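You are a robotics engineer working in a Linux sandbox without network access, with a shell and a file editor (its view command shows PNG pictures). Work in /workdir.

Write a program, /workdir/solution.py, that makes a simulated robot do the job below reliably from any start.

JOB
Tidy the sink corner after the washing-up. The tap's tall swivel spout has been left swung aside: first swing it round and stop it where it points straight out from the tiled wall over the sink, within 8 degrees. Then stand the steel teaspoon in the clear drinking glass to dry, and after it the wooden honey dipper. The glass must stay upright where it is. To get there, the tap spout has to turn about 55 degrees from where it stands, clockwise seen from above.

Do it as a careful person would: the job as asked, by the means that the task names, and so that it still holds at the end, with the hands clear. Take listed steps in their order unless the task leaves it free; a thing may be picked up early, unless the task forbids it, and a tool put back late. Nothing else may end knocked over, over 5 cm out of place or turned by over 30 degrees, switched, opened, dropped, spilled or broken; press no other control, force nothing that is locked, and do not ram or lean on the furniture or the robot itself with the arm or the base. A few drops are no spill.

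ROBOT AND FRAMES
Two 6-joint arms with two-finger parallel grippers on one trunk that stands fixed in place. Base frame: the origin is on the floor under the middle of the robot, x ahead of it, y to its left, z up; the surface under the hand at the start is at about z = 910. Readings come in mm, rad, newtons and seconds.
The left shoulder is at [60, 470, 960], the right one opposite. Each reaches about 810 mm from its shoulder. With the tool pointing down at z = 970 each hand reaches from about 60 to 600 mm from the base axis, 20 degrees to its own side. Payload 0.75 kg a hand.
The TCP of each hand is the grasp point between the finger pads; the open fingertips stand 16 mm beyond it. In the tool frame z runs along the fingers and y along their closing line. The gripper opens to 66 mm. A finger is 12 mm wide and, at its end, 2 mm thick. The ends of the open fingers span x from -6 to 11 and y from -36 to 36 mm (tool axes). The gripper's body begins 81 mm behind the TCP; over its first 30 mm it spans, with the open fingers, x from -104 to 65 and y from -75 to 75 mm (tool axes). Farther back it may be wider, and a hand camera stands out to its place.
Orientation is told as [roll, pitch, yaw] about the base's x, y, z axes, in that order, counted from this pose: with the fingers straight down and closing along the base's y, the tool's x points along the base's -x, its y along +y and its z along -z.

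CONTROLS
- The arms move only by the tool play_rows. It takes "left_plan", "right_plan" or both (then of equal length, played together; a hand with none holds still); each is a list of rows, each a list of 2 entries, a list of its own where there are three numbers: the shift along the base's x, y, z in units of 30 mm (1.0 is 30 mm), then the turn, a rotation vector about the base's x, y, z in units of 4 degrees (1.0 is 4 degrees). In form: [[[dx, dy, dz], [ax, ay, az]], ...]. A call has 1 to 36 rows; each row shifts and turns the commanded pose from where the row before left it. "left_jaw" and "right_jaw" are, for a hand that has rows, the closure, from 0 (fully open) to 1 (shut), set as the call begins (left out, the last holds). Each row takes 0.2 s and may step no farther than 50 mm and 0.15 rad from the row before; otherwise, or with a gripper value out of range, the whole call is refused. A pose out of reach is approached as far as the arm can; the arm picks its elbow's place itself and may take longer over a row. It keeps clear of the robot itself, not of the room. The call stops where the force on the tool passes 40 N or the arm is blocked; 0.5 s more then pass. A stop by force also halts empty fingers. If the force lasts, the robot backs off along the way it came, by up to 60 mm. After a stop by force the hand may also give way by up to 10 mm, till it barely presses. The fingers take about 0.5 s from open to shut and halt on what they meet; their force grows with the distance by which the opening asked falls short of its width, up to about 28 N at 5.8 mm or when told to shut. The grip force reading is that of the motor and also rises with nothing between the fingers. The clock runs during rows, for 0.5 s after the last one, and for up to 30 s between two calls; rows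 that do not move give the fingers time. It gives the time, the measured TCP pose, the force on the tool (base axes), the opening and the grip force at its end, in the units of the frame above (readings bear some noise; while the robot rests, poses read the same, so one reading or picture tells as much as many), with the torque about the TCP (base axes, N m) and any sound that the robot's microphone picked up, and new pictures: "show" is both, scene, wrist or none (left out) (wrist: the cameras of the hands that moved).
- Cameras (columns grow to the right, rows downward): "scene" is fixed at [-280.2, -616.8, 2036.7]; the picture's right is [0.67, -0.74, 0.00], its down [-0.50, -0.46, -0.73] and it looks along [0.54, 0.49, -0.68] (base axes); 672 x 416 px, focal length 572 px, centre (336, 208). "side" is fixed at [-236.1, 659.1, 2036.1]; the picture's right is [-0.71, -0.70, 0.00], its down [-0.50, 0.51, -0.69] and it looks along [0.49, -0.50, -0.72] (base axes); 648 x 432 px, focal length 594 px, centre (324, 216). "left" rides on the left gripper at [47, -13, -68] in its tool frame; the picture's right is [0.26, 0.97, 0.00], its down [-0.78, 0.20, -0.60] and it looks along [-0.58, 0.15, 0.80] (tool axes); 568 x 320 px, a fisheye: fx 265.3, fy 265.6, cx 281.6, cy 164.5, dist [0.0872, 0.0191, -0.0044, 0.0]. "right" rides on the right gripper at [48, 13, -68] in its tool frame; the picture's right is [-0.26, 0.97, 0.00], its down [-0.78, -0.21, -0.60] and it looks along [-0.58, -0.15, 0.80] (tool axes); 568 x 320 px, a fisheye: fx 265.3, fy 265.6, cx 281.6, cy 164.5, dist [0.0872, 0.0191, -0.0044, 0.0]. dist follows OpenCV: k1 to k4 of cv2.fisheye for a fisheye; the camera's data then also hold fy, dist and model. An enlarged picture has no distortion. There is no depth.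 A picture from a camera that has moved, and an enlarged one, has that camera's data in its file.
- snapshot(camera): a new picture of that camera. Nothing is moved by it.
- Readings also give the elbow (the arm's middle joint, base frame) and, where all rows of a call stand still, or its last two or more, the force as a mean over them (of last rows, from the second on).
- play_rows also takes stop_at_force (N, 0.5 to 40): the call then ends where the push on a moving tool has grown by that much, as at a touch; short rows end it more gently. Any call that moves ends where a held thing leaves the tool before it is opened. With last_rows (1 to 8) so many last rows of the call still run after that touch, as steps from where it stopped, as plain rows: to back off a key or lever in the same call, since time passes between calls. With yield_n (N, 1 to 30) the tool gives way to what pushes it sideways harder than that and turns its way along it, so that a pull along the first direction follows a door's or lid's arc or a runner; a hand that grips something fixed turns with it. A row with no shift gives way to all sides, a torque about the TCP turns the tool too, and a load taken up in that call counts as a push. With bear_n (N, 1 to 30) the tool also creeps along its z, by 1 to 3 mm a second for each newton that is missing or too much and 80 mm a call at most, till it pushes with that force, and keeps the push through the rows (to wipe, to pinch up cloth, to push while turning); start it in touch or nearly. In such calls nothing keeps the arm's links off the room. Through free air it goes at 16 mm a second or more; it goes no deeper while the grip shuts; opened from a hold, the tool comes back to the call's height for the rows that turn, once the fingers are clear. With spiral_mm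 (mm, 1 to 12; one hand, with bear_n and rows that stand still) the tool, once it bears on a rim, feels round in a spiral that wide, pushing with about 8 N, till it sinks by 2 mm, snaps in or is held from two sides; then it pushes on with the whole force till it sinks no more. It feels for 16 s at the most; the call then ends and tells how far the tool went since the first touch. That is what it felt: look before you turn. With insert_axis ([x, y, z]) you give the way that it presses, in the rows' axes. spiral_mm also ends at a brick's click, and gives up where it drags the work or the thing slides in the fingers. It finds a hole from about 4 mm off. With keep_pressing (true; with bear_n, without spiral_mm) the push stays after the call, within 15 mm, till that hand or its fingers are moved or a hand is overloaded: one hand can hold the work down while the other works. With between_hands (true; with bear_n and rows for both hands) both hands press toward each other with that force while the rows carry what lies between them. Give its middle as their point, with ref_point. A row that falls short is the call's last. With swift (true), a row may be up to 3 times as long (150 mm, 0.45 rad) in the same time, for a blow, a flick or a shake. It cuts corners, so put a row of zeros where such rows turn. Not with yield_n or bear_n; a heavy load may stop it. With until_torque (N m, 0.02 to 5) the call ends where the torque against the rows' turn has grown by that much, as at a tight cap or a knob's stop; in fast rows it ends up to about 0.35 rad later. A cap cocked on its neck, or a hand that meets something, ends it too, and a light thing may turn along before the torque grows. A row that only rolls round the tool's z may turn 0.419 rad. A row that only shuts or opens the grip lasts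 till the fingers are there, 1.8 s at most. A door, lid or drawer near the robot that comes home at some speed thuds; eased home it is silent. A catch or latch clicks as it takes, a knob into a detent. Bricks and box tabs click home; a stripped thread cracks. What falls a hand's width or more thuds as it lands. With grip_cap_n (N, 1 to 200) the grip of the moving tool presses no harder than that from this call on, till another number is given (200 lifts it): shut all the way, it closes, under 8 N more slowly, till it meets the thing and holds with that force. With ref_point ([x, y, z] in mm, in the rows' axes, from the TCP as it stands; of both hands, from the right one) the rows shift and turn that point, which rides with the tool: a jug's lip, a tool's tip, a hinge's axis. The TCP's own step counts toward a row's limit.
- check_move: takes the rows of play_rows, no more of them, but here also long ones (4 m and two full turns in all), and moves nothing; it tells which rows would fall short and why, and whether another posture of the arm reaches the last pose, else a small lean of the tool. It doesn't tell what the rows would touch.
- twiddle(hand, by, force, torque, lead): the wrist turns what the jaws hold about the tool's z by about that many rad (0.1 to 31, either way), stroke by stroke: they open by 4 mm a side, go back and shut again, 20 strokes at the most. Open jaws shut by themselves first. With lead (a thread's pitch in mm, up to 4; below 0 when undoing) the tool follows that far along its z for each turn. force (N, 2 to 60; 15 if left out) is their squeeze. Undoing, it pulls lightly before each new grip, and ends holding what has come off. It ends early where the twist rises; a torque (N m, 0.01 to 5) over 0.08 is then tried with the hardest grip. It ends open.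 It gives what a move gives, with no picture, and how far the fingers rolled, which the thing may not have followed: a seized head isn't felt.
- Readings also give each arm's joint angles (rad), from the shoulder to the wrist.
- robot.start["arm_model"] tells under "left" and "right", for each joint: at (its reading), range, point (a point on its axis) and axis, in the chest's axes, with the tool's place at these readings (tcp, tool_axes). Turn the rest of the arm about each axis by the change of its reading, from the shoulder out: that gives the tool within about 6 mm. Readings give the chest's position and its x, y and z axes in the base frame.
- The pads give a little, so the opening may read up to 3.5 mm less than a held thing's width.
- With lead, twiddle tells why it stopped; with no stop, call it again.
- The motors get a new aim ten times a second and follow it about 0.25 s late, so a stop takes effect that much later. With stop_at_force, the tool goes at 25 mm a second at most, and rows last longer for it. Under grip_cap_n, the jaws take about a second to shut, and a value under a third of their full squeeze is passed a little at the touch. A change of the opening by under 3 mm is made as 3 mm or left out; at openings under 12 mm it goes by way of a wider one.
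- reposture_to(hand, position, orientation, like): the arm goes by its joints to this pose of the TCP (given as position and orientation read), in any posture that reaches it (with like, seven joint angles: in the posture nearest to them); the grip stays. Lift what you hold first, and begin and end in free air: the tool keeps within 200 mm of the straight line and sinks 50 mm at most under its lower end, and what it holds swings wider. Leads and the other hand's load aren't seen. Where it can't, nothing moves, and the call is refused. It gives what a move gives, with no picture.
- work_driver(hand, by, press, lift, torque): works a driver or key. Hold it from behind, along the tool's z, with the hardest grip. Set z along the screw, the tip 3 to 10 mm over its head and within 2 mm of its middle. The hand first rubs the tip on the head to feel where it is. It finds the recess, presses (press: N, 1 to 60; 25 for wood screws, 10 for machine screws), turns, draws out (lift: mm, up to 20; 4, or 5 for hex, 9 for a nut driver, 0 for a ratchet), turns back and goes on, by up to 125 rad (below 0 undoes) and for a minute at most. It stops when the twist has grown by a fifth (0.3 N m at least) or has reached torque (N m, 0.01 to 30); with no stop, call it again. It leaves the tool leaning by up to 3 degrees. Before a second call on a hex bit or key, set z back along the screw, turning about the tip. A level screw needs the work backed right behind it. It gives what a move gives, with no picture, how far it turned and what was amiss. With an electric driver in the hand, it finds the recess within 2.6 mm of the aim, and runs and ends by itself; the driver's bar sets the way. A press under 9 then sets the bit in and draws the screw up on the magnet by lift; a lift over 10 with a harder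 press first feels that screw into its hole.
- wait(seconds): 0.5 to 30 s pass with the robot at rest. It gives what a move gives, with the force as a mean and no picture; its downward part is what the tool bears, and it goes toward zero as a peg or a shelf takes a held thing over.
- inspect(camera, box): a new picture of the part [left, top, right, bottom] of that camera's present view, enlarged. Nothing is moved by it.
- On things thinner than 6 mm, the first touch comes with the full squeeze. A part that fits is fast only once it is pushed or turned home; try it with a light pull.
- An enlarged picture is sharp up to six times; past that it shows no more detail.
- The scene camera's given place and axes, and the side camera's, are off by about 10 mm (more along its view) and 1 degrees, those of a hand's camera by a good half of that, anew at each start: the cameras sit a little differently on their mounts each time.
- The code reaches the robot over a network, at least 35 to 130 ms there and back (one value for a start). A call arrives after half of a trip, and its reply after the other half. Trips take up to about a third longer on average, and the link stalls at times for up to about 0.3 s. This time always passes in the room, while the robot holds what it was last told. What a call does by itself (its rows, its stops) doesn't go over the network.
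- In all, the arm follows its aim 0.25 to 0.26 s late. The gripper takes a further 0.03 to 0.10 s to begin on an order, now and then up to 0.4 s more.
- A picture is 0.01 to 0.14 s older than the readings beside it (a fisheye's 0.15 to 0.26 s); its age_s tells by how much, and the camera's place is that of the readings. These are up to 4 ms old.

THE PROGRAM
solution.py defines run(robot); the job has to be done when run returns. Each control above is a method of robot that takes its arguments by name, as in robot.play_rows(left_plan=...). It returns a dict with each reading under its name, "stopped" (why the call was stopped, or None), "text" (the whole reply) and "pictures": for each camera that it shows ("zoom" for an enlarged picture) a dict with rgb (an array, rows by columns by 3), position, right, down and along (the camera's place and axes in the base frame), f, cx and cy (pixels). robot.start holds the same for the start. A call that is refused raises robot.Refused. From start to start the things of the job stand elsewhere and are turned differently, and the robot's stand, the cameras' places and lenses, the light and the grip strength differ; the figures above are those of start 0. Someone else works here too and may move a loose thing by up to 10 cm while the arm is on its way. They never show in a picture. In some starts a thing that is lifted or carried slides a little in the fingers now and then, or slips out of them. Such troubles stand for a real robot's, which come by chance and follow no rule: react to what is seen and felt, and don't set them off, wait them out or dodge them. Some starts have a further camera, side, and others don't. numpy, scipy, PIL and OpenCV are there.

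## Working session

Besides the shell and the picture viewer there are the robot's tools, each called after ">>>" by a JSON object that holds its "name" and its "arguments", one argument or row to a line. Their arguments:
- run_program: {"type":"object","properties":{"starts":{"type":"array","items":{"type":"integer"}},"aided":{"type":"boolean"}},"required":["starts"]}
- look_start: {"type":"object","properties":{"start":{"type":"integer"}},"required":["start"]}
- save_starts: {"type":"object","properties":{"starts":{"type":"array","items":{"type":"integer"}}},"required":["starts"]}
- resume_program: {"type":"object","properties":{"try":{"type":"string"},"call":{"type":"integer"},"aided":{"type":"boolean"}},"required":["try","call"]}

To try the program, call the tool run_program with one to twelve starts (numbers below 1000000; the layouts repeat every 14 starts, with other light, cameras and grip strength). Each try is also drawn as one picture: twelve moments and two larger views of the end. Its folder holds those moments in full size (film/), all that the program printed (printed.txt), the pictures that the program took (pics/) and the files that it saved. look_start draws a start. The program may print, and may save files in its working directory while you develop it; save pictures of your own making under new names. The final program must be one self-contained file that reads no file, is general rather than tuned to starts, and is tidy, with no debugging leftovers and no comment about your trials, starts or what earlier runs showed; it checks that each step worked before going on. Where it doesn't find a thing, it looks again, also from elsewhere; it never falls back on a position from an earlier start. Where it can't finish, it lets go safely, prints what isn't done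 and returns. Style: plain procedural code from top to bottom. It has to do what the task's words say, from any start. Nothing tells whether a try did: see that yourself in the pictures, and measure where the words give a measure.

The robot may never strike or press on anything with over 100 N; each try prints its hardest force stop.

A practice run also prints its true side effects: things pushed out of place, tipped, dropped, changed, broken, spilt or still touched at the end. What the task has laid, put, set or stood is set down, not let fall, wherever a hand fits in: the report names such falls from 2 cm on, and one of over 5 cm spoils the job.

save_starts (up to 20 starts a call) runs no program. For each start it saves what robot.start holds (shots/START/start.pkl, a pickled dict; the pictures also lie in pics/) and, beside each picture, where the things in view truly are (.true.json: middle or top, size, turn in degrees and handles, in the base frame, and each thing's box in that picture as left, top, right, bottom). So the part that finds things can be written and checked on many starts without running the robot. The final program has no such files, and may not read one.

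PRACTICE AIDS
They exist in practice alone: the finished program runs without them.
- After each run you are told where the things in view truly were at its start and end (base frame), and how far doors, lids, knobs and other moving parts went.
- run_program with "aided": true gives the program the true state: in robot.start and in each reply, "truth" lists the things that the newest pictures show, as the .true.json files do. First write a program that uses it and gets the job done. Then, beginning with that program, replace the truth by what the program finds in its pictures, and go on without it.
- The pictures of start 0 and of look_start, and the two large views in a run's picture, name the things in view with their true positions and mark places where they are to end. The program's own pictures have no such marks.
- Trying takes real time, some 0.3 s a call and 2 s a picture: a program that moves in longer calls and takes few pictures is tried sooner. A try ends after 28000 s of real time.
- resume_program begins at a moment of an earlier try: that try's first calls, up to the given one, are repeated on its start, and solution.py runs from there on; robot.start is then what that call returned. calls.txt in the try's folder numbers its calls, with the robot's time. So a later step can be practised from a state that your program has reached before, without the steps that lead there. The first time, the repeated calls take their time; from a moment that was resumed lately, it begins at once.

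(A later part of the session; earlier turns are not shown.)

```bash
cd /workdir; cat src/g_job.py
```

```text
def looks(low, high, zoom):
    """Sets of pictures of a box in the room: from the fixed cameras, again with the arms drawn back, then from the hands."""
    yield fixed_views(low, high, zoom)
    park(back=130)
    yield fixed_views(low, high, zoom)
    middle, size = np.mean([low, high], 0), np.subtract(high, low)
    for x, y in ((-0.25, 0), (0.1, 0), (-0.25, -0.28), (0.1, -0.28), (-0.25, 0.28), (0.1, 0.28)):
        target = middle + size * [x, y, 0]
        hand = "left" if target[1] > 0 else "right"
        p, R, _, _, cost = view_poses(hand, target, (20, 40, 55, 70), np.arange(380.0, 660, 45))
        cost += np.where((p[:, 2] > COUNTER + 210) & (p[:, 0] < 420), 0, np.inf)
        if np.isfinite(cost.min()):
            travel(hand, p[cost.argmin()], R[cost.argmin()])
            yield [hand_view(hand)]


def tap_box(foot):
    return foot + [-230, -230, 70], foot + [50, 230, 370]


def locate_tap():
    """Find the wall and the spout; returns the spout's foot as each fixed camera places it."""
    S["facing"] = np.mean([find_facing(cam) for cam in fixed_views([190, -450, COUNTER], [850, 600, COUNTER], 1)])
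    swing = S["facing"] + np.pi + TAP_TURN
    for cams in looks([560, -500, COUNTER + 70], [900, 550, COUNTER + 370], 1):
        found = {}
        for cam in cams:
            foot, heading, sure = find_tap(cam, span(780, 130, 6), span(25, 525, 6), swing)
            close = fixed_view(cam["name"], *tap_box(foot), 2) if cam["name"] in S["drift"] else None
            if close is not None:
                foot, heading, sure = find_tap(close, span(foot[0], 30, 6), span(foot[1], 30, 6), swing)
            if sure > 0.4:
                found[cam["name"]] = foot, heading, sure
        if found:
            best = max(found.values(), key=lambda fit: fit[2])[0]
            found = {camera: fit for camera, fit in found.items() if np.linalg.norm(fit[0] - best) < 110}
            feet, headings, _ = zip(*found.values())
            foot = np.mean(feet, 0) * LEVEL + COUNTER * UP
            S.update(tap=(foot, np.mean(headings)), wall=foot @ flat(S["facing"]) + TAP_TO_WALL)
            return {camera: fit[0] - S["drift"][camera] for camera, fit in found.items() if camera in S["drift"]}
    raise Trouble("the tap was not found")


def spout_error():
    """How far the spout stands from straight out; where no fixed camera sees it, by how far the hand has led it."""
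    foot, swing = S["tap"]
    seen = []
    for camera, own_foot in S["feet"].items():
        cam, own_foot = fixed_view(camera, *tap_box(foot), 2), own_foot + S["drift"][camera]
        row, sure = search(lambda rows, blur: tap_match(cam, np.tile(own_foot, (len(rows), 1)), rows[:, 0], blur),
                           lattice(span(S["facing"] + np.pi, 1.3, 0.03)), [0.03], 2, keep=2)
        if sure > 0.38:
            seen.append(row[0])
    if seen:
        S["tap"] = foot, np.mean(seen) if np.ptp(seen) < 0.12 else min(seen, key=lambda angle: abs(angle - swing))
    return S["tap"][1] - S["facing"] - np.pi


def lead_spout():
    """Take the spout gently by its mouth and lead it round to straight out."""
    foot, swing = S["tap"]
    hand = "left" if foot[1] > 0 else "right"
    mouth = foot + 2 * TAP_BEND * flat(swing) + TAP_GRIP * UP
    out = foot - S["arm"][hand]["point"][1]
    off = swing - S["facing"] - np.pi
    R = tool_axes(np.arctan2(out[1], out[0]) - 0.4 + 0.3 * off, np.radians(68))
    travel(hand, mouth - 120 * R[:, 2], R)
    try:
        far = hand_view(hand)
        mouth, sure = find_mouth([far], mouth, swing, 54)
        if sure > 0.25:
            slide(hand, mouth - 60 * R[:, 2], R)
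            mouth, sure = find_mouth([far, hand_view(hand)], mouth, swing, 22)
        if sure <= 0.25:
            raise Trouble("the hand did not find the spout")
        slide(hand, mouth - 4 * R[:, 2] - 6 * UP, R)
        jaws(hand, 0, rows=6, cap=10)
        if not 12 < S["last"][hand + "_width"] < 30:
            raise Trouble("the fingers missed the spout")
        for share in (0.94, 1, 1, 1, 1):
            swing, first = S["tap"][1], pose(hand)[0]
            t = -share * off * eased(int(3 + 22 * min(abs(off), 1.4)))
            stopped = play(hand, 2 * TAP_BEND * flat(swing + t), turn(0.3 * t[:, None] * UP))
            arm = 2 * TAP_BEND * flat(swing) + pose(hand)[0] - first
            S["tap"] = foot, swing + wrap(np.arctan2(arm[1], arm[0]) - swing)
            off = spout_error()
            if stopped or abs(off) < np.radians(1.5) or S["last"][hand + "_width"] < 12:
                break
    finally:
        jaws(hand, 66)
        p, R = pose(hand)
        slide(hand, p - 90 * R[:, 2], R, within=15, tries=2)


def turn_tap():
    S["feet"] = locate_tap()
    for _ in range(4):
        try:
            lead_spout()
        except Trouble as trouble:
            print("Trying again:", trouble)
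        park()
        if abs(spout_error()) < np.radians(4.5):
            return
    if abs(spout_error()) > np.radians(7):
        raise Trouble("the spout could not be set straight")


def place_glass(cams):
    """Find the glass, and bring the fixed cameras that see it to agree on its place."""
    fits = [(cam, *find_glass(cam, span(500, 310, 5), span(-100, 330, 5))) for cam in cams]
    best = max(fits, key=lambda fit: fit[2], default=(None, None, 0))
    if best[2] < 0.58:
        return False
    fits = [fit for fit in fits if fit[2] >= 0.58 and np.linalg.norm(fit[1] - best[1]) < 100]
    S["glass"] = np.mean([fit[1] for fit in fits], 0)
    S["posts"]["glass"] = [(*S["glass"][:2], GLASS_RADIUS + 1, COUNTER + GLASS_HEIGHT)]
    if S["stood"] is not None:
        S["posts"]["stood"] = [(x, y, 5, z) for x, y, z in S["glass"] + S["stood"] if z > COUNTER + GLASS_HEIGHT]
    for cam, glass, _ in fits:
        cam["position"] += S["glass"] - glass
        if cam["name"] in S["drift"]:
            S["drift"][cam["name"]] += S["glass"] - glass
    return True


def survey(name, shun=None):
    """Find the glass, the named thing and what stands round them; a sighting at the shunned point counts only from a hand."""
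    glass = thing = None
    for cams in looks(*WORKTOP, 3):
        glass = glass or place_glass(cams)
        bystanders = max((find_bystanders(cam) for cam in cams), key=len, default=[])
        if len(bystanders) > len(S["posts"].get("bystanders", [])) - 3:
            S["posts"]["bystanders"] = bystanders
        for other in (SPOON, DIPPER) if name == SPOON else (DIPPER,):
            fits = [dict(find_lying(cam, other, span(490, 290, 5), span(-100, 320, 5), span(0, np.pi, 0.1)), cam=cam) for cam in cams]
            fits = [fit for fit in fits if fit["sure"] > SURE[other] and not (
                other == name and shun is not None and fit["cam"]["name"] in S["drift"] and np.linalg.norm(fit["point"] - shun) < 15)]
            if fits:
                fit = max(fits, key=lambda fit: fit["sure"])
                S["posts"][other] = [(x, y, 14, COUNTER + 24) for x, y, _ in lying_spine(fit)[::3]]
                thing = fit if other == name else thing
        if glass and thing:
            return thing
    raise Missing("the %s was not found" % (name if glass else "glass"))


def sight(hand, thing, reach, close):
    """The thing as the hand's camera sees it near where it was seen before, or None."""
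    x, y, _ = thing["point"]
    step = 2 if close else 3
    seen = find_lying(hand_view(hand), thing["name"], span(x, reach, step), span(y, reach, step), span(thing["heading"], 0.36, 0.06), close)
    return seen if seen["sure"] > (0.28 if close else 0.35) else None


def look_over(thing, plan):
    """Bring the hand over the thing and return it as seen from there, or None."""
    hand = plan["hand"]
    p, R = lying_poses(plan["load"], thing["point"], thing["heading"], plan["roll"])
    middle = lying_spine(thing)[6]
    angle, distance = lattice([0.3, 0.45, 0.6, 0.75], [200, 230, 260]).T
    places = middle - (HAND_CAMERA + distance[:, None] * np.c_[-np.sin(angle), 0 * angle, np.cos(angle)]) @ R.T
    places = within_reach(hand, places, R)
    q, cost = posture(hand, places, np.tile(R, (len(places), 1, 1)))
    cost = np.minimum(cost, 9) + ((angle - 0.45) / 0.2) ** 2 + (distance - 200) / 40
    cost += np.clip(45 - clearance(hand, q, 66), 0, None) / 5
    travel(hand, places[cost.argmin()], R)
    return sight(hand, thing, 66, False)


def can_take(thing, plan):
    """Whether the planned grip still has room with the thing lying there."""
    hand = plan["hand"]
    q, spare = inverse(hand, *lying_poses(plan["load"], thing["point"], thing["heading"], plan["roll"]))
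    return spare[0] > 15 and clearance(hand, q, PICK_WIDTH, near=("counter",), skip=(thing["name"],))[0] > 6


def take(thing, plan):
    """Pinch the handle, with the fingertips down on the counter, and lift the thing."""
    hand, load = plan["hand"], plan["load"]
    p, R = lying_poses(load, thing["point"], thing["heading"], plan["roll"])
    jaws(hand, PICK_WIDTH + 8)
    travel(hand, p + 45 * UP, R)
    for _ in range(3):
        slide(hand, p + 24 * UP, R)
        thing = sight(hand, thing, 24, True)
        if thing is None:
            raise Trouble("the %s is not under the fingers" % load["name"])
        before, (p, R) = p, lying_poses(load, thing["point"], thing["heading"], plan["roll"])
        if np.linalg.norm(p - before) < 8:
            break
    jaws(hand, PICK_WIDTH)
    slide(hand, p + 18 * UP, R, within=2, tries=5)
    touch_down(hand, p + PICK_WIDTH / 2 * abs(np.sin(plan["roll"])) * UP)
    if plan["roll"]:
        jaws(hand, 16)
        shift(hand, -9 * abs(np.sin(plan["roll"])) * UP)
    jaws(hand, 0, rows=4)
    if not holds(hand):
        raise Trouble("the fingers missed the " + load["name"])
    S["taken"][hand] = load, *pose(hand)
    rise(hand, LIFT)
    S["posts"].pop(load["name"], None)


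def lay_down(hand, load, p, R):
    """Lay the held thing on the counter, where that pose of the tool has it, and lift the hand off."""
    travel(hand, within_reach(hand, p + 50 * UP, R)[0], R, load)
    slide(hand, p + 22 * UP, R, step=8)
    touch_down(hand, p)
    jaws(hand, PICK_WIDTH)
    rise(hand, LIFT)


def glass_views(eye, high):
    """Pictures of the glass and the space that high over it, each brought to agree on the glass's place."""
    cams = fixed_views(S["glass"] - [90, 90, 10], S["glass"] + [90, 90, high], 4) + [hand_view(eye)]
    fits = [aligned(cam, S["glass"], 76 if cam["name"] == eye else 24) for cam in cams]
    return [cam for cam, _, sure in fits if sure > 0.48]


def measure(hand, held, reach):
    """Update where the held thing is over the glass, with the other hand watching from a side that is still lacking."""
    eye, rim = OTHER[hand], S["glass"] + GLASS_HEIGHT * UP
    cams, sights = [], [unit(rim - S["robot"].start["pictures"]["scene"]["position"])]
    for again in range(3):
        if again or not held["watched"]:
            travel(eye, *plan_watch(eye, held["stand"], sights))
            held["watched"] = True
        fresh = glass_views(eye, 310 if reach > 20 else 240)
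        cams = fresh + [cam for cam in cams if cam["name"] == eye]
        sights.append(unit(rim - pose(eye)[0] - pose(eye)[1] @ HAND_CAMERA))
        if not cams:
            continue
        p, R = pose(hand)
        offset, load, sure = find_held(cams, held["load"], p + held["offset"], R, reach)
        good = np.array([unit(rim - cam["position"]) for cam, value in zip(cams, sure) if value > 0.36])
        if len(good) and (reach < 20 or np.abs(good @ good.T).min() < 0.88):
            held.update(offset=held["offset"] + offset, load=load)
            return fresh
    raise Trouble("the %s could not be seen over the glass" % held["load"]["name"])


def bring_over(hand, held):
    """Hold the thing head down over the glass; where it has turned in the fingers, turn the hand to make up for it."""
    for again in range(3):
        stand = held["stand"] = plan_stand(hand, held["load"], joints(hand) if again else None)
        if not np.isfinite(stand["cost"]):
            raise Trouble("the %s cannot be stood in the glass with this grip" % held["load"]["name"])
        travel(hand, stand["low"] + OVER * UP - held["offset"], stand["R"], held["load"])
        cams = measure(hand, held, 54)
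        if pose(hand)[1] @ unit(load_points(held["load"], LENGTH) - held["load"]["grip"]) @ stand["hanging"] > np.cos(0.15):
            break
    return cams


def lower_in(hand, held, spot):
    """Line the tip up over the spot and lower it to the floor of the glass; returns whether it got there."""
    R = pose(hand)[1]

    def low():
        return placing(held["load"], pose(hand)[1][None], spot)[0][0] - held["offset"]

    slide(hand, low() + OVER * UP, R, within=5)
    sink(hand, low() + (GLASS_HEIGHT + 10) * UP, 12)
    for _ in range(4):
        slide(hand, np.r_[low()[:2], pose(hand)[0][2]], R, within=1.8, tries=8)
        measure(hand, held, 12)
        if np.linalg.norm((low() - pose(hand)[0])[:2]) < 3:
            break
    line = low()
    blocked = sink(hand, line + 28 * UP, 5)
    for _ in range(3):
        measure(hand, held, 9)
        left = (pose(hand)[0] - low())[2]
        if blocked or left < 4:
            break
        blocked = sink(hand, np.r_[line[:2] + np.clip(0.5 * (low() - line)[:2], -4, 4), low()[2]], 4)
    return left < 14 and np.linalg.norm((low() - pose(hand)[0])[:2]) < 18


def stand_in_glass(hand, load):
    """Stand the held thing in the glass, by sight; returns whether it is seen standing there after the hand has left."""
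    name, spot = load["name"], None
    held = {"load": load, "offset": np.zeros(3), "watched": False}
    for _ in range(3):
        cams = bring_over(hand, held)
        before = {cam["name"]: cam for cam in cams}
        if name == SPOON:
            S["empty"] = {camera: cam for camera, cam in before.items() if camera in S["drift"]}
        else:
            spine, sure = find_stood(cams, S["empty"], SPOON, S["glass"])
            if np.sum(sure > 0.25) > 1:
                S["stood"] = spine
        spot = best_spots(held["load"], pose(hand)[1][None], spot)[0][0]
        if lower_in(hand, held, spot):
            break
        rise(hand, held["stand"]["low"][2] + OVER - pose(hand)[0][2])
    else:
        raise Trouble("the %s does not go down into the glass" % name)
    jaws(hand, PICK_WIDTH, rows=5)
    p, R = pose(hand)
    slide(hand, p - 50 * R[:, 2] + 35 * UP, R, within=15, tries=2, step=10)
    S["posts"]["stood"] = [(*S["glass"][:2], GLASS_RADIUS + 25, COUNTER + LENGTH)]
    travel(hand, *S["home"][hand])
    spine, sure = find_stood(glass_views(OTHER[hand], 170), before, name, S["glass"])
    if name == SPOON:
        S["stood"] = spine
    return sure.max(initial=0) > 0.25


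def recover():
    """Get the hands clear and parked; a thing that is still held is laid back where it was taken."""
    for hand in OTHER:
        if holds(hand) and hand in S["taken"]:
            load, p, R = S["taken"][hand]
            if clearance(hand, joints(hand), 8, load, skip=("arm", load["name"]))[0] < 20:
                rise(hand, 110)
            lay_down(hand, load, p, R)
        elif clearance(hand, joints(hand), PICK_WIDTH, skip=("arm", "tap"))[0] < 20:
            jaws(hand, PICK_WIDTH)
            rise(hand, LIFT)
    park()


def put_in_glass(name):
    doubted = shun = None
    leeway, let_go = 35, False
    for _ in range(10):
        try:
            thing = survey(name, shun)
            if doubted and np.linalg.norm(thing["point"] - doubted[0]) < 8:
                if doubted[1] is None:
                    shun = doubted[0]
                else:
                    leeway = 50
                    for drift in S["drift"].values():
                        drift += doubted[1] - doubted[0]
                thing = survey(name, shun)
            park()
            doubted, plan = None, plan_pick(thing)
            hand, load = plan["hand"], plan["load"]
            seen = look_over(thing, plan)
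            if (seen is None or np.linalg.norm(seen["point"] - thing["point"]) > leeway
                    or leeway == 35 and not can_take(seen, plan)):
                doubted = thing["point"], seen and seen["point"]
                raise Trouble("the %s is not where it was seen" % name)
            take(seen, plan)
            if plan["lay"]:
                lay_down(hand, load, *lying_poses(load, *plan["lay"]))
            elif stand_in_glass(hand, load):
                return park()
            else:
                let_go = True
        except Missing:
            if not let_go:
                raise
            print("The %s was let go in the glass and lies nowhere else." % name)
            return park()
        except Trouble as trouble:
            print("Trying again:", trouble)
        recover()
    raise Trouble("too many tries with the " + name)


def run(robot):
    setup(robot)
    steps = ["swing the spout straight out", "stand the teaspoon in the glass", "stand the honey dipper in the glass"]
    try:
        turn_tap()
        steps.pop(0)
        for name in (SPOON, DIPPER):
            put_in_glass(name)
            steps.pop(0)
        print("Done.")
    except (Trouble, robot.Refused) as trouble:
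        print("Gave up:", trouble)
        try:
            recover()
        except (Trouble, robot.Refused) as trouble:
            print("The hands could not be cleared:", trouble)
        print("Not done:", "; ".join(steps))
```

```bash
cd /workdir; cat src/c_vision.py src/d_views.py
```

```text
def project(cam, p):
    d = (p - cam["position"]) @ np.array([cam["right"], cam["down"], cam["along"]]).T
    return d[..., :2] * (cam["f"] / np.maximum(d[..., 2:], 1.0)) + [cam["cx"], cam["cy"]]


def back_project(cam, uv, height):
    uv = (np.asarray(uv, float) - [cam["cx"], cam["cy"]]) / cam["f"]
    ray = uv @ np.array([cam["right"], cam["down"]]) + cam["along"]
    return cam["position"] + ray * (height - cam["position"][2]) / np.minimum(ray[..., 2:], -0.05)


def sample(image, uv):
    points = uv.reshape(-1, 2).astype(np.float32)
    rows = np.pad(points, ((0, -len(points) % 1024), (0, 0))).reshape(-1, 1024, 2)
    values = cv2.remap(image, rows, None, cv2.INTER_LINEAR, borderMode=cv2.BORDER_CONSTANT)
    return values.reshape(-1, image.shape[2])[:len(points)].reshape(*uv.shape[:-1], -1)


def develop(picture):
    """The picture's camera, its white-balanced colours and its layers: edge direction (two), edge strength, wood, not bare, green."""
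    cam = {key: np.array(picture[key], float) for key in ("position", "right", "down", "along", "f", "cx", "cy")}
    rgb = cv2.GaussianBlur(picture["rgb"].astype(np.float32), (0, 0), 0.9)
    grey = rgb.mean(2)
    white = np.median(rgb[grey >= np.percentile(grey, 65)], 0)
    colour = rgb / white
    shade = np.log(colour + 0.1)
    gx, gy = cv2.Sobel(shade, -1, 1, 0), cv2.Sobel(shade, -1, 0, 1)
    power = (gx * gx + gy * gy).mean(2)
    scale = power + 9 * np.median(power[grey >= np.median(grey)]) + 0.01
    red, green, blue = np.moveaxis(np.log(colour + 0.03), 2, 0)
    wood = np.clip((red - blue - 0.17) / 0.2, 0, 1) * np.clip((red - green - 0.06) / 0.08, 0, 1) * (colour[..., 0] > 0.15)
    leaf = np.clip((green - np.maximum(red, blue) - 0.05) / 0.06, 0, 1)
    tint = np.ptp([red, green, blue], axis=0)
    covered = np.clip(np.max([power / scale, (tint - 0.15) / 0.2, (0.5 - colour.mean(2)) / 0.2], 0), 0, 1)
    layers = np.dstack([(gx * gx - gy * gy).mean(2) / scale, 2 * (gx * gy).mean(2) / scale, power / scale, wood, covered, leaf])
    return dict(cam, rgb=picture["rgb"], colour=colour, layers={0: layers.astype(np.float32)})


def layers_at(cam, points, blur):
    """Picture places of the points and the layers there, blurred by about that many mm."""
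    pixels = blur * cam["f"] / np.linalg.norm(points.reshape(-1, 3)[::7].mean(0) - cam["position"])
    level = max(1, int(round(2 * np.log2(max(pixels, 0.5)))) + 2)
    if level not in cam["layers"]:
        cam["layers"][level] = cv2.GaussianBlur(cam["layers"][0], (0, 0), 2 ** (level / 2 - 1))
    uv = project(cam, points)
    return uv, sample(cam["layers"][level], uv)


def support(cam, curves, blur):
    """For each point of the curves, how clearly an edge of the picture runs along them, from -1 to 1."""
    uv, layers = layers_at(cam, curves, blur)
    t = unit(np.gradient(uv, axis=-2))
    return layers[..., 0] * (t[..., 1] ** 2 - t[..., 0] ** 2) - 2 * layers[..., 1] * t[..., 0] * t[..., 1]


def outline(cam, spine, radius, across=None, thickness=None):
    """The two sides of a round or flattened rod as the camera sees them."""
    side = unit(np.cross(np.gradient(spine, axis=-2), spine - cam["position"]))
    if across is not None:
        share = (side * across[:, None]).sum(-1) ** 2
        radius = np.sqrt(share * radius ** 2 + (1 - share) * thickness ** 2)
    side = side * np.asarray(radius)[..., None]
    return np.stack([spine + side, spine - side], -3)


def search(score, seeds, steps, blur, keep=6):
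    """The best row of parameters and its score: the best seeds are refined on ever sharper layers."""
    values = np.concatenate([score(seeds[k:k + 6000], blur) for k in range(0, len(seeds), 6000)])
    rows = []
    while len(rows) < keep and np.isfinite(values.max()):
        rows.append(seeds[np.argmax(values)])
        values[(np.abs(seeds - rows[-1]) <= 2.5 * np.array(steps)).all(1)] = -np.inf
    rows = np.array(rows)
    moves = lattice(*[(0, -step, step) if step else [0] for step in steps])
    for size in (0.7, 0.7, 0.5, 0.35, 0.35, 0.25, 0.18, 0.12):
        near = rows[:, None] + size * moves
        values = score(near.reshape(-1, len(steps)), size * blur).reshape(len(rows), -1)
        rows = near[np.arange(len(rows)), values.argmax(1)]
    best = values.max(1).argmax()
    return rows[best], values[best].max()


def lattice(*axes):
    return np.stack(np.meshgrid(*axes, indexing="ij"), -1).reshape(-1, len(axes)).astype(float)


def span(middle, reach, step):
    return middle + step * np.arange(-(reach // step), reach // step + 1)


def height(name, s):
    return np.interp(s, *SHAPES[name][:, :2].T)


def thing_spine(name, origin, along, normal):
    """Centre line of a thing whose handle ends over the origin, on a plane with that normal."""
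    shape = SHAPES[name]
    return origin[:, None] + shape[:, :1] * along[:, None] + shape[:, 1:2] * normal[:, None]


def lying_spine(thing):
    along = flat(np.array([thing["heading"]]))
    return thing_spine(thing["name"], thing["point"] - STUB[thing["name"]] * along, along, UP[None])[0]


def thing_match(cam, name, origin, along, normal, blur):
    """How well the handle and the head of the thing show at rows of poses."""
    shape = SHAPES[name]
    spine, across = thing_spine(name, origin, along, normal), unit(np.cross(normal, along))
    edges = support(cam, outline(cam, spine, shape[:, 2], across, shape[:, 3]), blur).mean(1)
    inside = layers_at(cam, spine, blur)[1]
    match = 0.5 * edges + 0.5 * inside[..., 3] if name == DIPPER else edges - inside[..., 3]
    head = shape[:, 0] > NECK
    if name == SPOON:
        crosswise = inside[:, head, 2] - support(cam, spine[:, head], blur)
        match[:, head] = 0.6 * match[:, head] + 0.6 * np.minimum(crosswise, 0.7)
    return match[:, ~head].mean(1), match[:, head].mean(1)


def find_lying(cam, name, xs, ys, headings, close=False):
    """The thing lying on the counter with its grip point among the xs and ys; close up, only its handle counts."""
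    def score(rows, blur):
        ahead = flat(rows[:, 2])
        along, across = ahead * rows[:, 3:], np.cross(UP, ahead)
        origin = np.c_[rows[:, :2], np.full(len(rows), COUNTER)] - STUB[name] * along
        handle, head = thing_match(cam, name, origin, along, np.broadcast_to(UP, along.shape), blur)
        halo, cap = [origin[:, None] + m[:, :1] * along[:, None] + m[:, 1:2] * across[:, None] + m[:, 2:] * UP for m in (HALO, CAP)]
        clutter = layers_at(cam, halo, blur)[1][..., layer].mean(1)
        both = handle if close else 0.5 * np.minimum(handle, head) + 0.25 * (handle + head)
        return 0.85 * both + 0.15 * support(cam, cap, blur).mean(1) - 0.5 * clutter - (rows[:, 3] - 1) ** 2

    def promise(heading):
        ahead = flat(heading)
        marks = (PROBES[:, :1] - STUB[name]) * ahead + PROBES[:, 1:2] * np.cross(UP, ahead) + PROBES[:, 2:] * UP
        seen = layers_at(cam, places[:, None] + marks, step / 2)[1][..., layer]
        return seen[:, :2].min(1) + seen[:, 2] * (not close) - seen[:, 3:].mean(1)

    step, layer, places = xs[1] - xs[0], 3 if name == DIPPER else 4, lattice(xs, ys, [COUNTER])
    likely = np.argsort(-np.stack([promise(heading) for heading in headings], 1).ravel())[:18000]
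    steps = [step, step, headings[1] - headings[0], 0.06]
    (x, y, heading, _), sure = search(score, lattice(xs, ys, headings, [1])[likely], steps, step / 2)
    return {"name": name, "point": np.array([x, y, COUNTER]), "heading": heading, "sure": sure}


def glass_match(cam, rim, axis, blur):
    """How well the glass shows with the middle of its rim and its axis at these rows."""
    toward = unit(np.cross(axis, np.cross(cam["position"] - rim, axis)))
    side = np.cross(axis, toward)
    angle = np.linspace(0, 2 * np.pi, 32, endpoint=False)[:, None]
    ring = np.cos(angle) * toward[:, None] + np.sin(angle) * side[:, None]
    depth = np.linspace(12, 80, 5)
    walls = outline(cam, rim[:, None] - depth[:, None] * axis[:, None], GLASS_RADIUS - GLASS_TAPER * depth)
    return (0.7 * support(cam, rim[:, None] + GLASS_RADIUS * ring, blur).mean(1)
            + 0.3 * support(cam, walls, blur).mean((1, 2)))


def find_glass(cam, xs, ys):
    """The foot of the upright glass among the xs and ys, and how sure that is."""
    def score(rows, blur):
        rim = np.c_[rows, np.full(len(rows), COUNTER + GLASS_HEIGHT)]
        inside = rim[:, None] + np.array([(0, 0, -88), (0, 0, -60), (0, 0, -30), (0, 0, 0)])
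        return glass_match(cam, rim, np.broadcast_to(UP, rim.shape), blur) - 0.3 * layers_at(cam, inside, 5)[1][..., 5].mean(1)

    step = xs[1] - xs[0]
    row, sure = search(score, lattice(xs, ys), [step, step], step / 2)
    return np.r_[row, COUNTER], sure


def aligned(cam, glass, reach):
    """The camera, shifted and turned so that it sees the glass where that is believed to stand, and how sure that is."""
    rim = glass + GLASS_HEIGHT * UP
    sight = unit(rim - cam["position"])
    side = unit(np.cross(UP, sight))
    frame = np.array([side, np.cross(sight, side), sight])
    far = np.linalg.norm(rim - cam["position"]) > 800

    def score(rows, blur):
        axis = unit(UP + np.c_[rows[:, 3:], np.zeros(len(rows))])
        doubt = (rows[:, 2] / 200) ** 2 + (rows[:, 3:] ** 2).sum(1) * (20 if far else 1)
        return glass_match(cam, rim + rows[:, :3] @ frame, axis, blur) - doubt

    seeds = lattice(span(0, reach, 4), span(0, reach, 4), [0] if far else span(0, 40, 20), [0], [0])
    row, sure = search(score, seeds, [4, 4, 12, 0.05, 0.05], 3, keep=4)
    seen, upright = rim + row[:3] @ frame, turn(np.cross(unit(UP + np.r_[row[3:], 0]), UP))
    moved = {key: upright @ cam[key] for key in ("right", "down", "along")}
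    return dict(cam, position=rim + upright @ (cam["position"] - seen), **moved), seen - rim, sure


def find_facing(cam):
    """The heading toward the wall, from the straight edges of the counter and the sink."""
    offsets, lengths = np.meshgrid(span(0, 330, 3), span(0, 300, 25), indexing="ij")

    def score(rows, blur):
        total = 0
        for heading in (rows[:, 0], rows[:, 0] + np.pi / 2):
            lines = (np.array([520, 50, COUNTER]) + lengths[..., None] * flat(heading)[:, None, None]
                     + offsets[..., None] * flat(heading + np.pi / 2)[:, None, None])
            total = total + (np.maximum(support(cam, lines, blur).mean(2), 0) ** 3).sum(1)
        return total

    return search(score, lattice(span(0, 0.5, 0.015)), [0.015], 3, keep=2)[0][0]


def tap_match(cam, foot, swing, blur):
    """How well the part of the spout that is in the picture shows, at rows of feet and headings."""
    curves = outline(cam, tap_spine(foot, swing), TAP_TUBE)
    uv = project(cam, curves)
    in_view = ((uv > 0) & (uv < cam["colour"].shape[1::-1])).all(-1).sum((1, 2))
    return support(cam, curves, blur).sum((1, 2)) / np.maximum(0.7 * in_view + 0.3 * curves[0, ..., 0].size, 30)


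def find_tap(cam, xs, ys, swing):
    """The spout's foot among the xs and ys as this camera places it, its heading near the given one, and how sure that is."""
    def score(rows, blur):
        doubt = ((rows[:, 2] - COUNTER) / 200) ** 2 + ((rows[:, 3] - swing) / 0.5) ** 2
        return tap_match(cam, rows[:, :3], rows[:, 3], blur) - doubt

    x, y = search(score, lattice(xs, ys, [COUNTER], span(swing, 0.2, 0.1)), [6, 6, 0, 0.06], 3)[0][:2]
    row, sure = search(score, lattice(span(x, 20, 4), span(y, 20, 4), span(COUNTER, 28, 4), [swing]), [3, 3, 3, 0.04], 2.5, keep=3)
    return row[:3], row[3], sure


def find_mouth(cams, mouth, swing, reach):
    """The point at which to grip the spout, from pictures of a hand near it, and how sure that is."""
    def score(rows, blur):
        heading = swing + rows[:, 3]
        foot = mouth + rows[:, :3] - 2 * TAP_BEND * flat(heading) - TAP_GRIP * UP
        lip = foot + 2 * TAP_BEND * flat(heading) + TAP_MOUTH * UP
        total = -(rows[:, 3] / 0.7) ** 2 - (rows[:, :3] ** 2).sum(1) / (6 * reach) ** 2
        for cam in cams:
            end = lip[:, None] + np.array([-6, 0, 6])[:, None] * unit(np.cross(UP, lip - cam["position"]))[:, None]
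            total = total + (tap_match(cam, foot, heading, blur) + 0.1 * support(cam, end, blur + 1).mean(1)) / len(cams)
        return total

    step = reach / 9
    row, sure = search(score, lattice(*[span(0, reach, step)] * 3, [0]), [step, step, step, 0.04], step / 2)
    return mouth + row[:3], sure


def finger_edges(depth):
    """The four edges of the shut fingers in the tool's frame, at these distances from their ends."""
    return np.array([np.c_[x * (FINGER_HALF + 0.29 * depth), y * (5.5 + 0.16 * depth), FINGER_END - depth]
                     for x in (-1, 1) for y in (-1, 1)])


def find_held(cams, load, p, R, reach):
    """How far the tool truly is from p, the load as it truly sits in it, and how sure each camera is."""
    name = load["name"]
    fingers = finger_edges(np.linspace(2, 42, 6)) @ R.T

    def placed(rows):
        spin = turn(rows[:, 4:5] * [0, 1, 0] + rows[:, 5:6] * load["normal"])
        return spin @ load["along"], rows[:, 6:] * (spin @ load["normal"])

    def matches(rows, blur):
        along, normal = placed(rows)
        origin = p + rows[:, :3] + (load["grip"] - rows[:, 3:4] * along - height(name, rows[:, 3:4]) * normal) @ R.T
        values = []
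        for cam in cams:
            handle, head = thing_match(cam, name, origin, along @ R.T, normal @ R.T, blur)
            edges = support(cam, (p + rows[:, :3])[:, None, None] + fingers, blur).mean(2).reshape(-1, 2, 2).max(2).mean(1)
            values.append(0.3 * handle + 0.45 * head + 0.25 * edges)
        return np.array(values)

    def score(rows, blur):
        leeway = [5 * reach + 20, 5 * reach + 20, 3 * reach + 20, 90, 1.5, 0.6, 12]
        return matches(rows, blur).sum(0) - (((rows - [0, 0, 0, load["stub"], 0, 0, 1]) / leeway) ** 2).sum(1)

    step = 6 if reach > 20 else 3
    sides = [1, -1] if name == SPOON else [1]
    seeds = lattice(span(0, reach, step), span(0, reach, step), span(0, 0.7 * reach, step), [load["stub"]], span(0, 0.37, 0.12), [0], sides)
    row = search(score, seeds, [step, step, step, step, 0.08, 0.04, 0], 0.6 * step, keep=4)[0]
    along, normal = placed(row[None])
    return row[:3], dict(load, along=along[0], normal=normal[0], stub=row[3]), matches(row[None], 0.5)[:, 0]


def find_stood(cams, earlier, name, glass):
    """The centre line of the thing in the glass, from the foot of that, and how much better it shows than in earlier pictures."""
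    def placed(rows):
        tip = np.c_[rows[:, :2], np.full(len(rows), GLASS_FLOOR + 2)]
        along = unit(tip - GLASS_HEIGHT * UP - rows[:, 3:4] * flat(rows[:, 2]))
        normal = (turn(rows[:, 4:] * along) @ unit(np.cross(along, flat(rows[:, 2] + np.pi / 2)))[..., None])[..., 0]
        return glass + tip - LENGTH * along - height(name, LENGTH) * normal, along, normal

    def matches(rows, blur):
        place, values = placed(rows), []
        for cam in cams:
            before = np.mean(thing_match(earlier[cam["name"]], name, *place, blur), 0) if cam["name"] in earlier else 0.15
            values.append(np.mean(thing_match(cam, name, *place, blur), 0) - np.maximum(before, 0))
        return np.array(values)

    def score(rows, blur):
        outside = np.maximum(np.hypot(rows[:, 0], rows[:, 1]) - 33, 0) + np.maximum(rows[:, 3] - 37, 0)
        return matches(rows, blur).sum(0) - outside / 20

    seeds = lattice(span(0, 30, 6), span(0, 30, 6), span(0, np.pi, 0.15), [22, 33], [0, np.pi / 2, np.pi, -np.pi / 2])
    row = search(score, seeds, [6, 6, 0.15, 4, 0.5], 3, keep=4)[0][None]
    return thing_spine(name, *placed(row))[0] - glass, matches(row, 0.5)[:, 0]


def find_bystanders(cam):
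    """Upright cylinders (x, y, radius, top) round the tall soap bottle and the low sponge, known by their green."""
    green = (cam["layers"][0][..., 5] > 0.5).astype(np.uint8)
    count, labels = cv2.connectedComponents(cv2.morphologyEx(green, cv2.MORPH_OPEN, np.ones((5, 5))))
    posts = []
    for k in range(1, count):
        rows, columns = np.nonzero(labels == k)
        colour = np.median(cam["colour"][rows, columns], 0) + 0.03
        tall = colour.mean() > 1.6 * np.log(colour[1] / colour[0])
        points = back_project(cam, np.c_[columns, rows], COUNTER + (55 if tall else 30))
        if len(rows) * (np.linalg.norm(points[0] - cam["position"]) / cam["f"]) ** 2 < 500:
            continue
        if tall:
            posts.append((*points.mean(0)[:2], 58, COUNTER + 170))
        else:
            posts += [(x, y, 18, COUNTER + 35) for x, y in 35 * np.unique(np.round(points[:, :2] / 35), axis=0)]
    return posts


def find_bare(cam, thing):
    """A test of points for whether they lie well inside the stretch of bare counter on which the thing lies."""
    xs, ys = span(thing["point"][0], 400, 4), span(thing["point"][1], 400, 4)
    places = lattice(xs, ys, [COUNTER])
    uv, layers = layers_at(cam, places, 3)
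    bright = sample(cam["colour"], uv).mean(1)
    spine = lying_spine(thing)
    gap = np.linalg.norm(places[:, None, :2] - spine[:, :2], axis=-1).min(1)
    bare = (layers[:, 4] < 0.3) & (bright > 0.7 * np.median(bright[(gap > 25) & (gap < 45)]))
    labels = cv2.connectedComponents(bare.reshape(len(xs), -1).astype(np.uint8), connectivity=4)[1].ravel()
    around = np.bincount(labels[bare & (gap < 45)], minlength=1).argmax()
    free = ((labels == around) & bare) | (gap < 28)
    depth = 4 * cv2.distanceTransform(free.reshape(len(xs), -1).astype(np.uint8), cv2.DIST_L2, 3)
    return lambda points: sample(depth.T[..., None].copy(), (points[..., :2] - [xs[0], ys[0]]) / 4)[..., 0]


def call(name, **args):
    reply = getattr(S["robot"], name)(**args)
    if "left_position" in reply:
        S["last"] = reply
    return reply


def lens(cam):
    return np.array([[cam["f"], 0, cam["cx"]], [0, cam["f"], cam["cy"]], [0, 0, 1]]) @ [cam["right"], cam["down"], cam["along"]]


def fixed_view(camera, low, high, zoom):
    """What a fixed camera shows of a box in the room, pieced together from enlarged pictures; None if it shows nothing."""
    whole = S["robot"].start["pictures"][camera]
    size = np.array(whole["rgb"].shape[1::-1])
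    view = dict(whole, position=whole["position"] + S["drift"][camera], rgb=None)
    uv = project(view, lattice(*zip(low, high)))
    first, last = np.clip([uv.min(0), uv.max(0)], 0, size).astype(int)
    if (last - first).min() < 12:
        return None
    view.update(f=zoom * whole["f"], cx=zoom * (whole["cx"] - first[0]), cy=zoom * (whole["cy"] - first[1]))
    counts = np.ceil((last - first) * zoom / size - 0.2).astype(int)
    tile = (last - first) / np.maximum(counts, 1)
    corners = first + tile * lattice(*map(range, counts)) if counts.max() > 1 else []
    for a, b in [(first, last)] + [(corner, corner + tile + 1) for corner in corners]:
        part = call("inspect", camera=camera, box=[int(v) for v in (*a, *np.minimum(b, size))])["pictures"]["zoom"]
        piece = cv2.warpPerspective(part["rgb"].astype(np.float32), lens(view) @ np.linalg.inv(lens(part)),
                                    [int(v) for v in zoom * (last - first - 1)], flags=cv2.INTER_NEAREST, borderValue=[255] * 3)
        good = piece.max(2) < 250
        if view["rgb"] is None:
            view["rgb"] = piece
        elif good.any():
            view["rgb"][good] = piece[good] * np.median((view["rgb"][good] + 1) / (piece[good] + 1), 0)
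    return dict(develop(view), name=camera)


def fixed_views(low, high, zoom):
    views = [fixed_view(camera, low, high, zoom) for camera in S["drift"]]
    return [view for view in views if view is not None]


def hand_view(hand):
    """An undistorted picture of the middle of the hand camera's view."""
    rows, columns = S["robot"].start["pictures"][hand]["rgb"].shape[:2]
    box = [(columns - rows) // 2, 0, (columns + rows) // 2, rows]
    return dict(develop(call("inspect", camera=hand, box=box)["pictures"]["zoom"]), name=hand)
```

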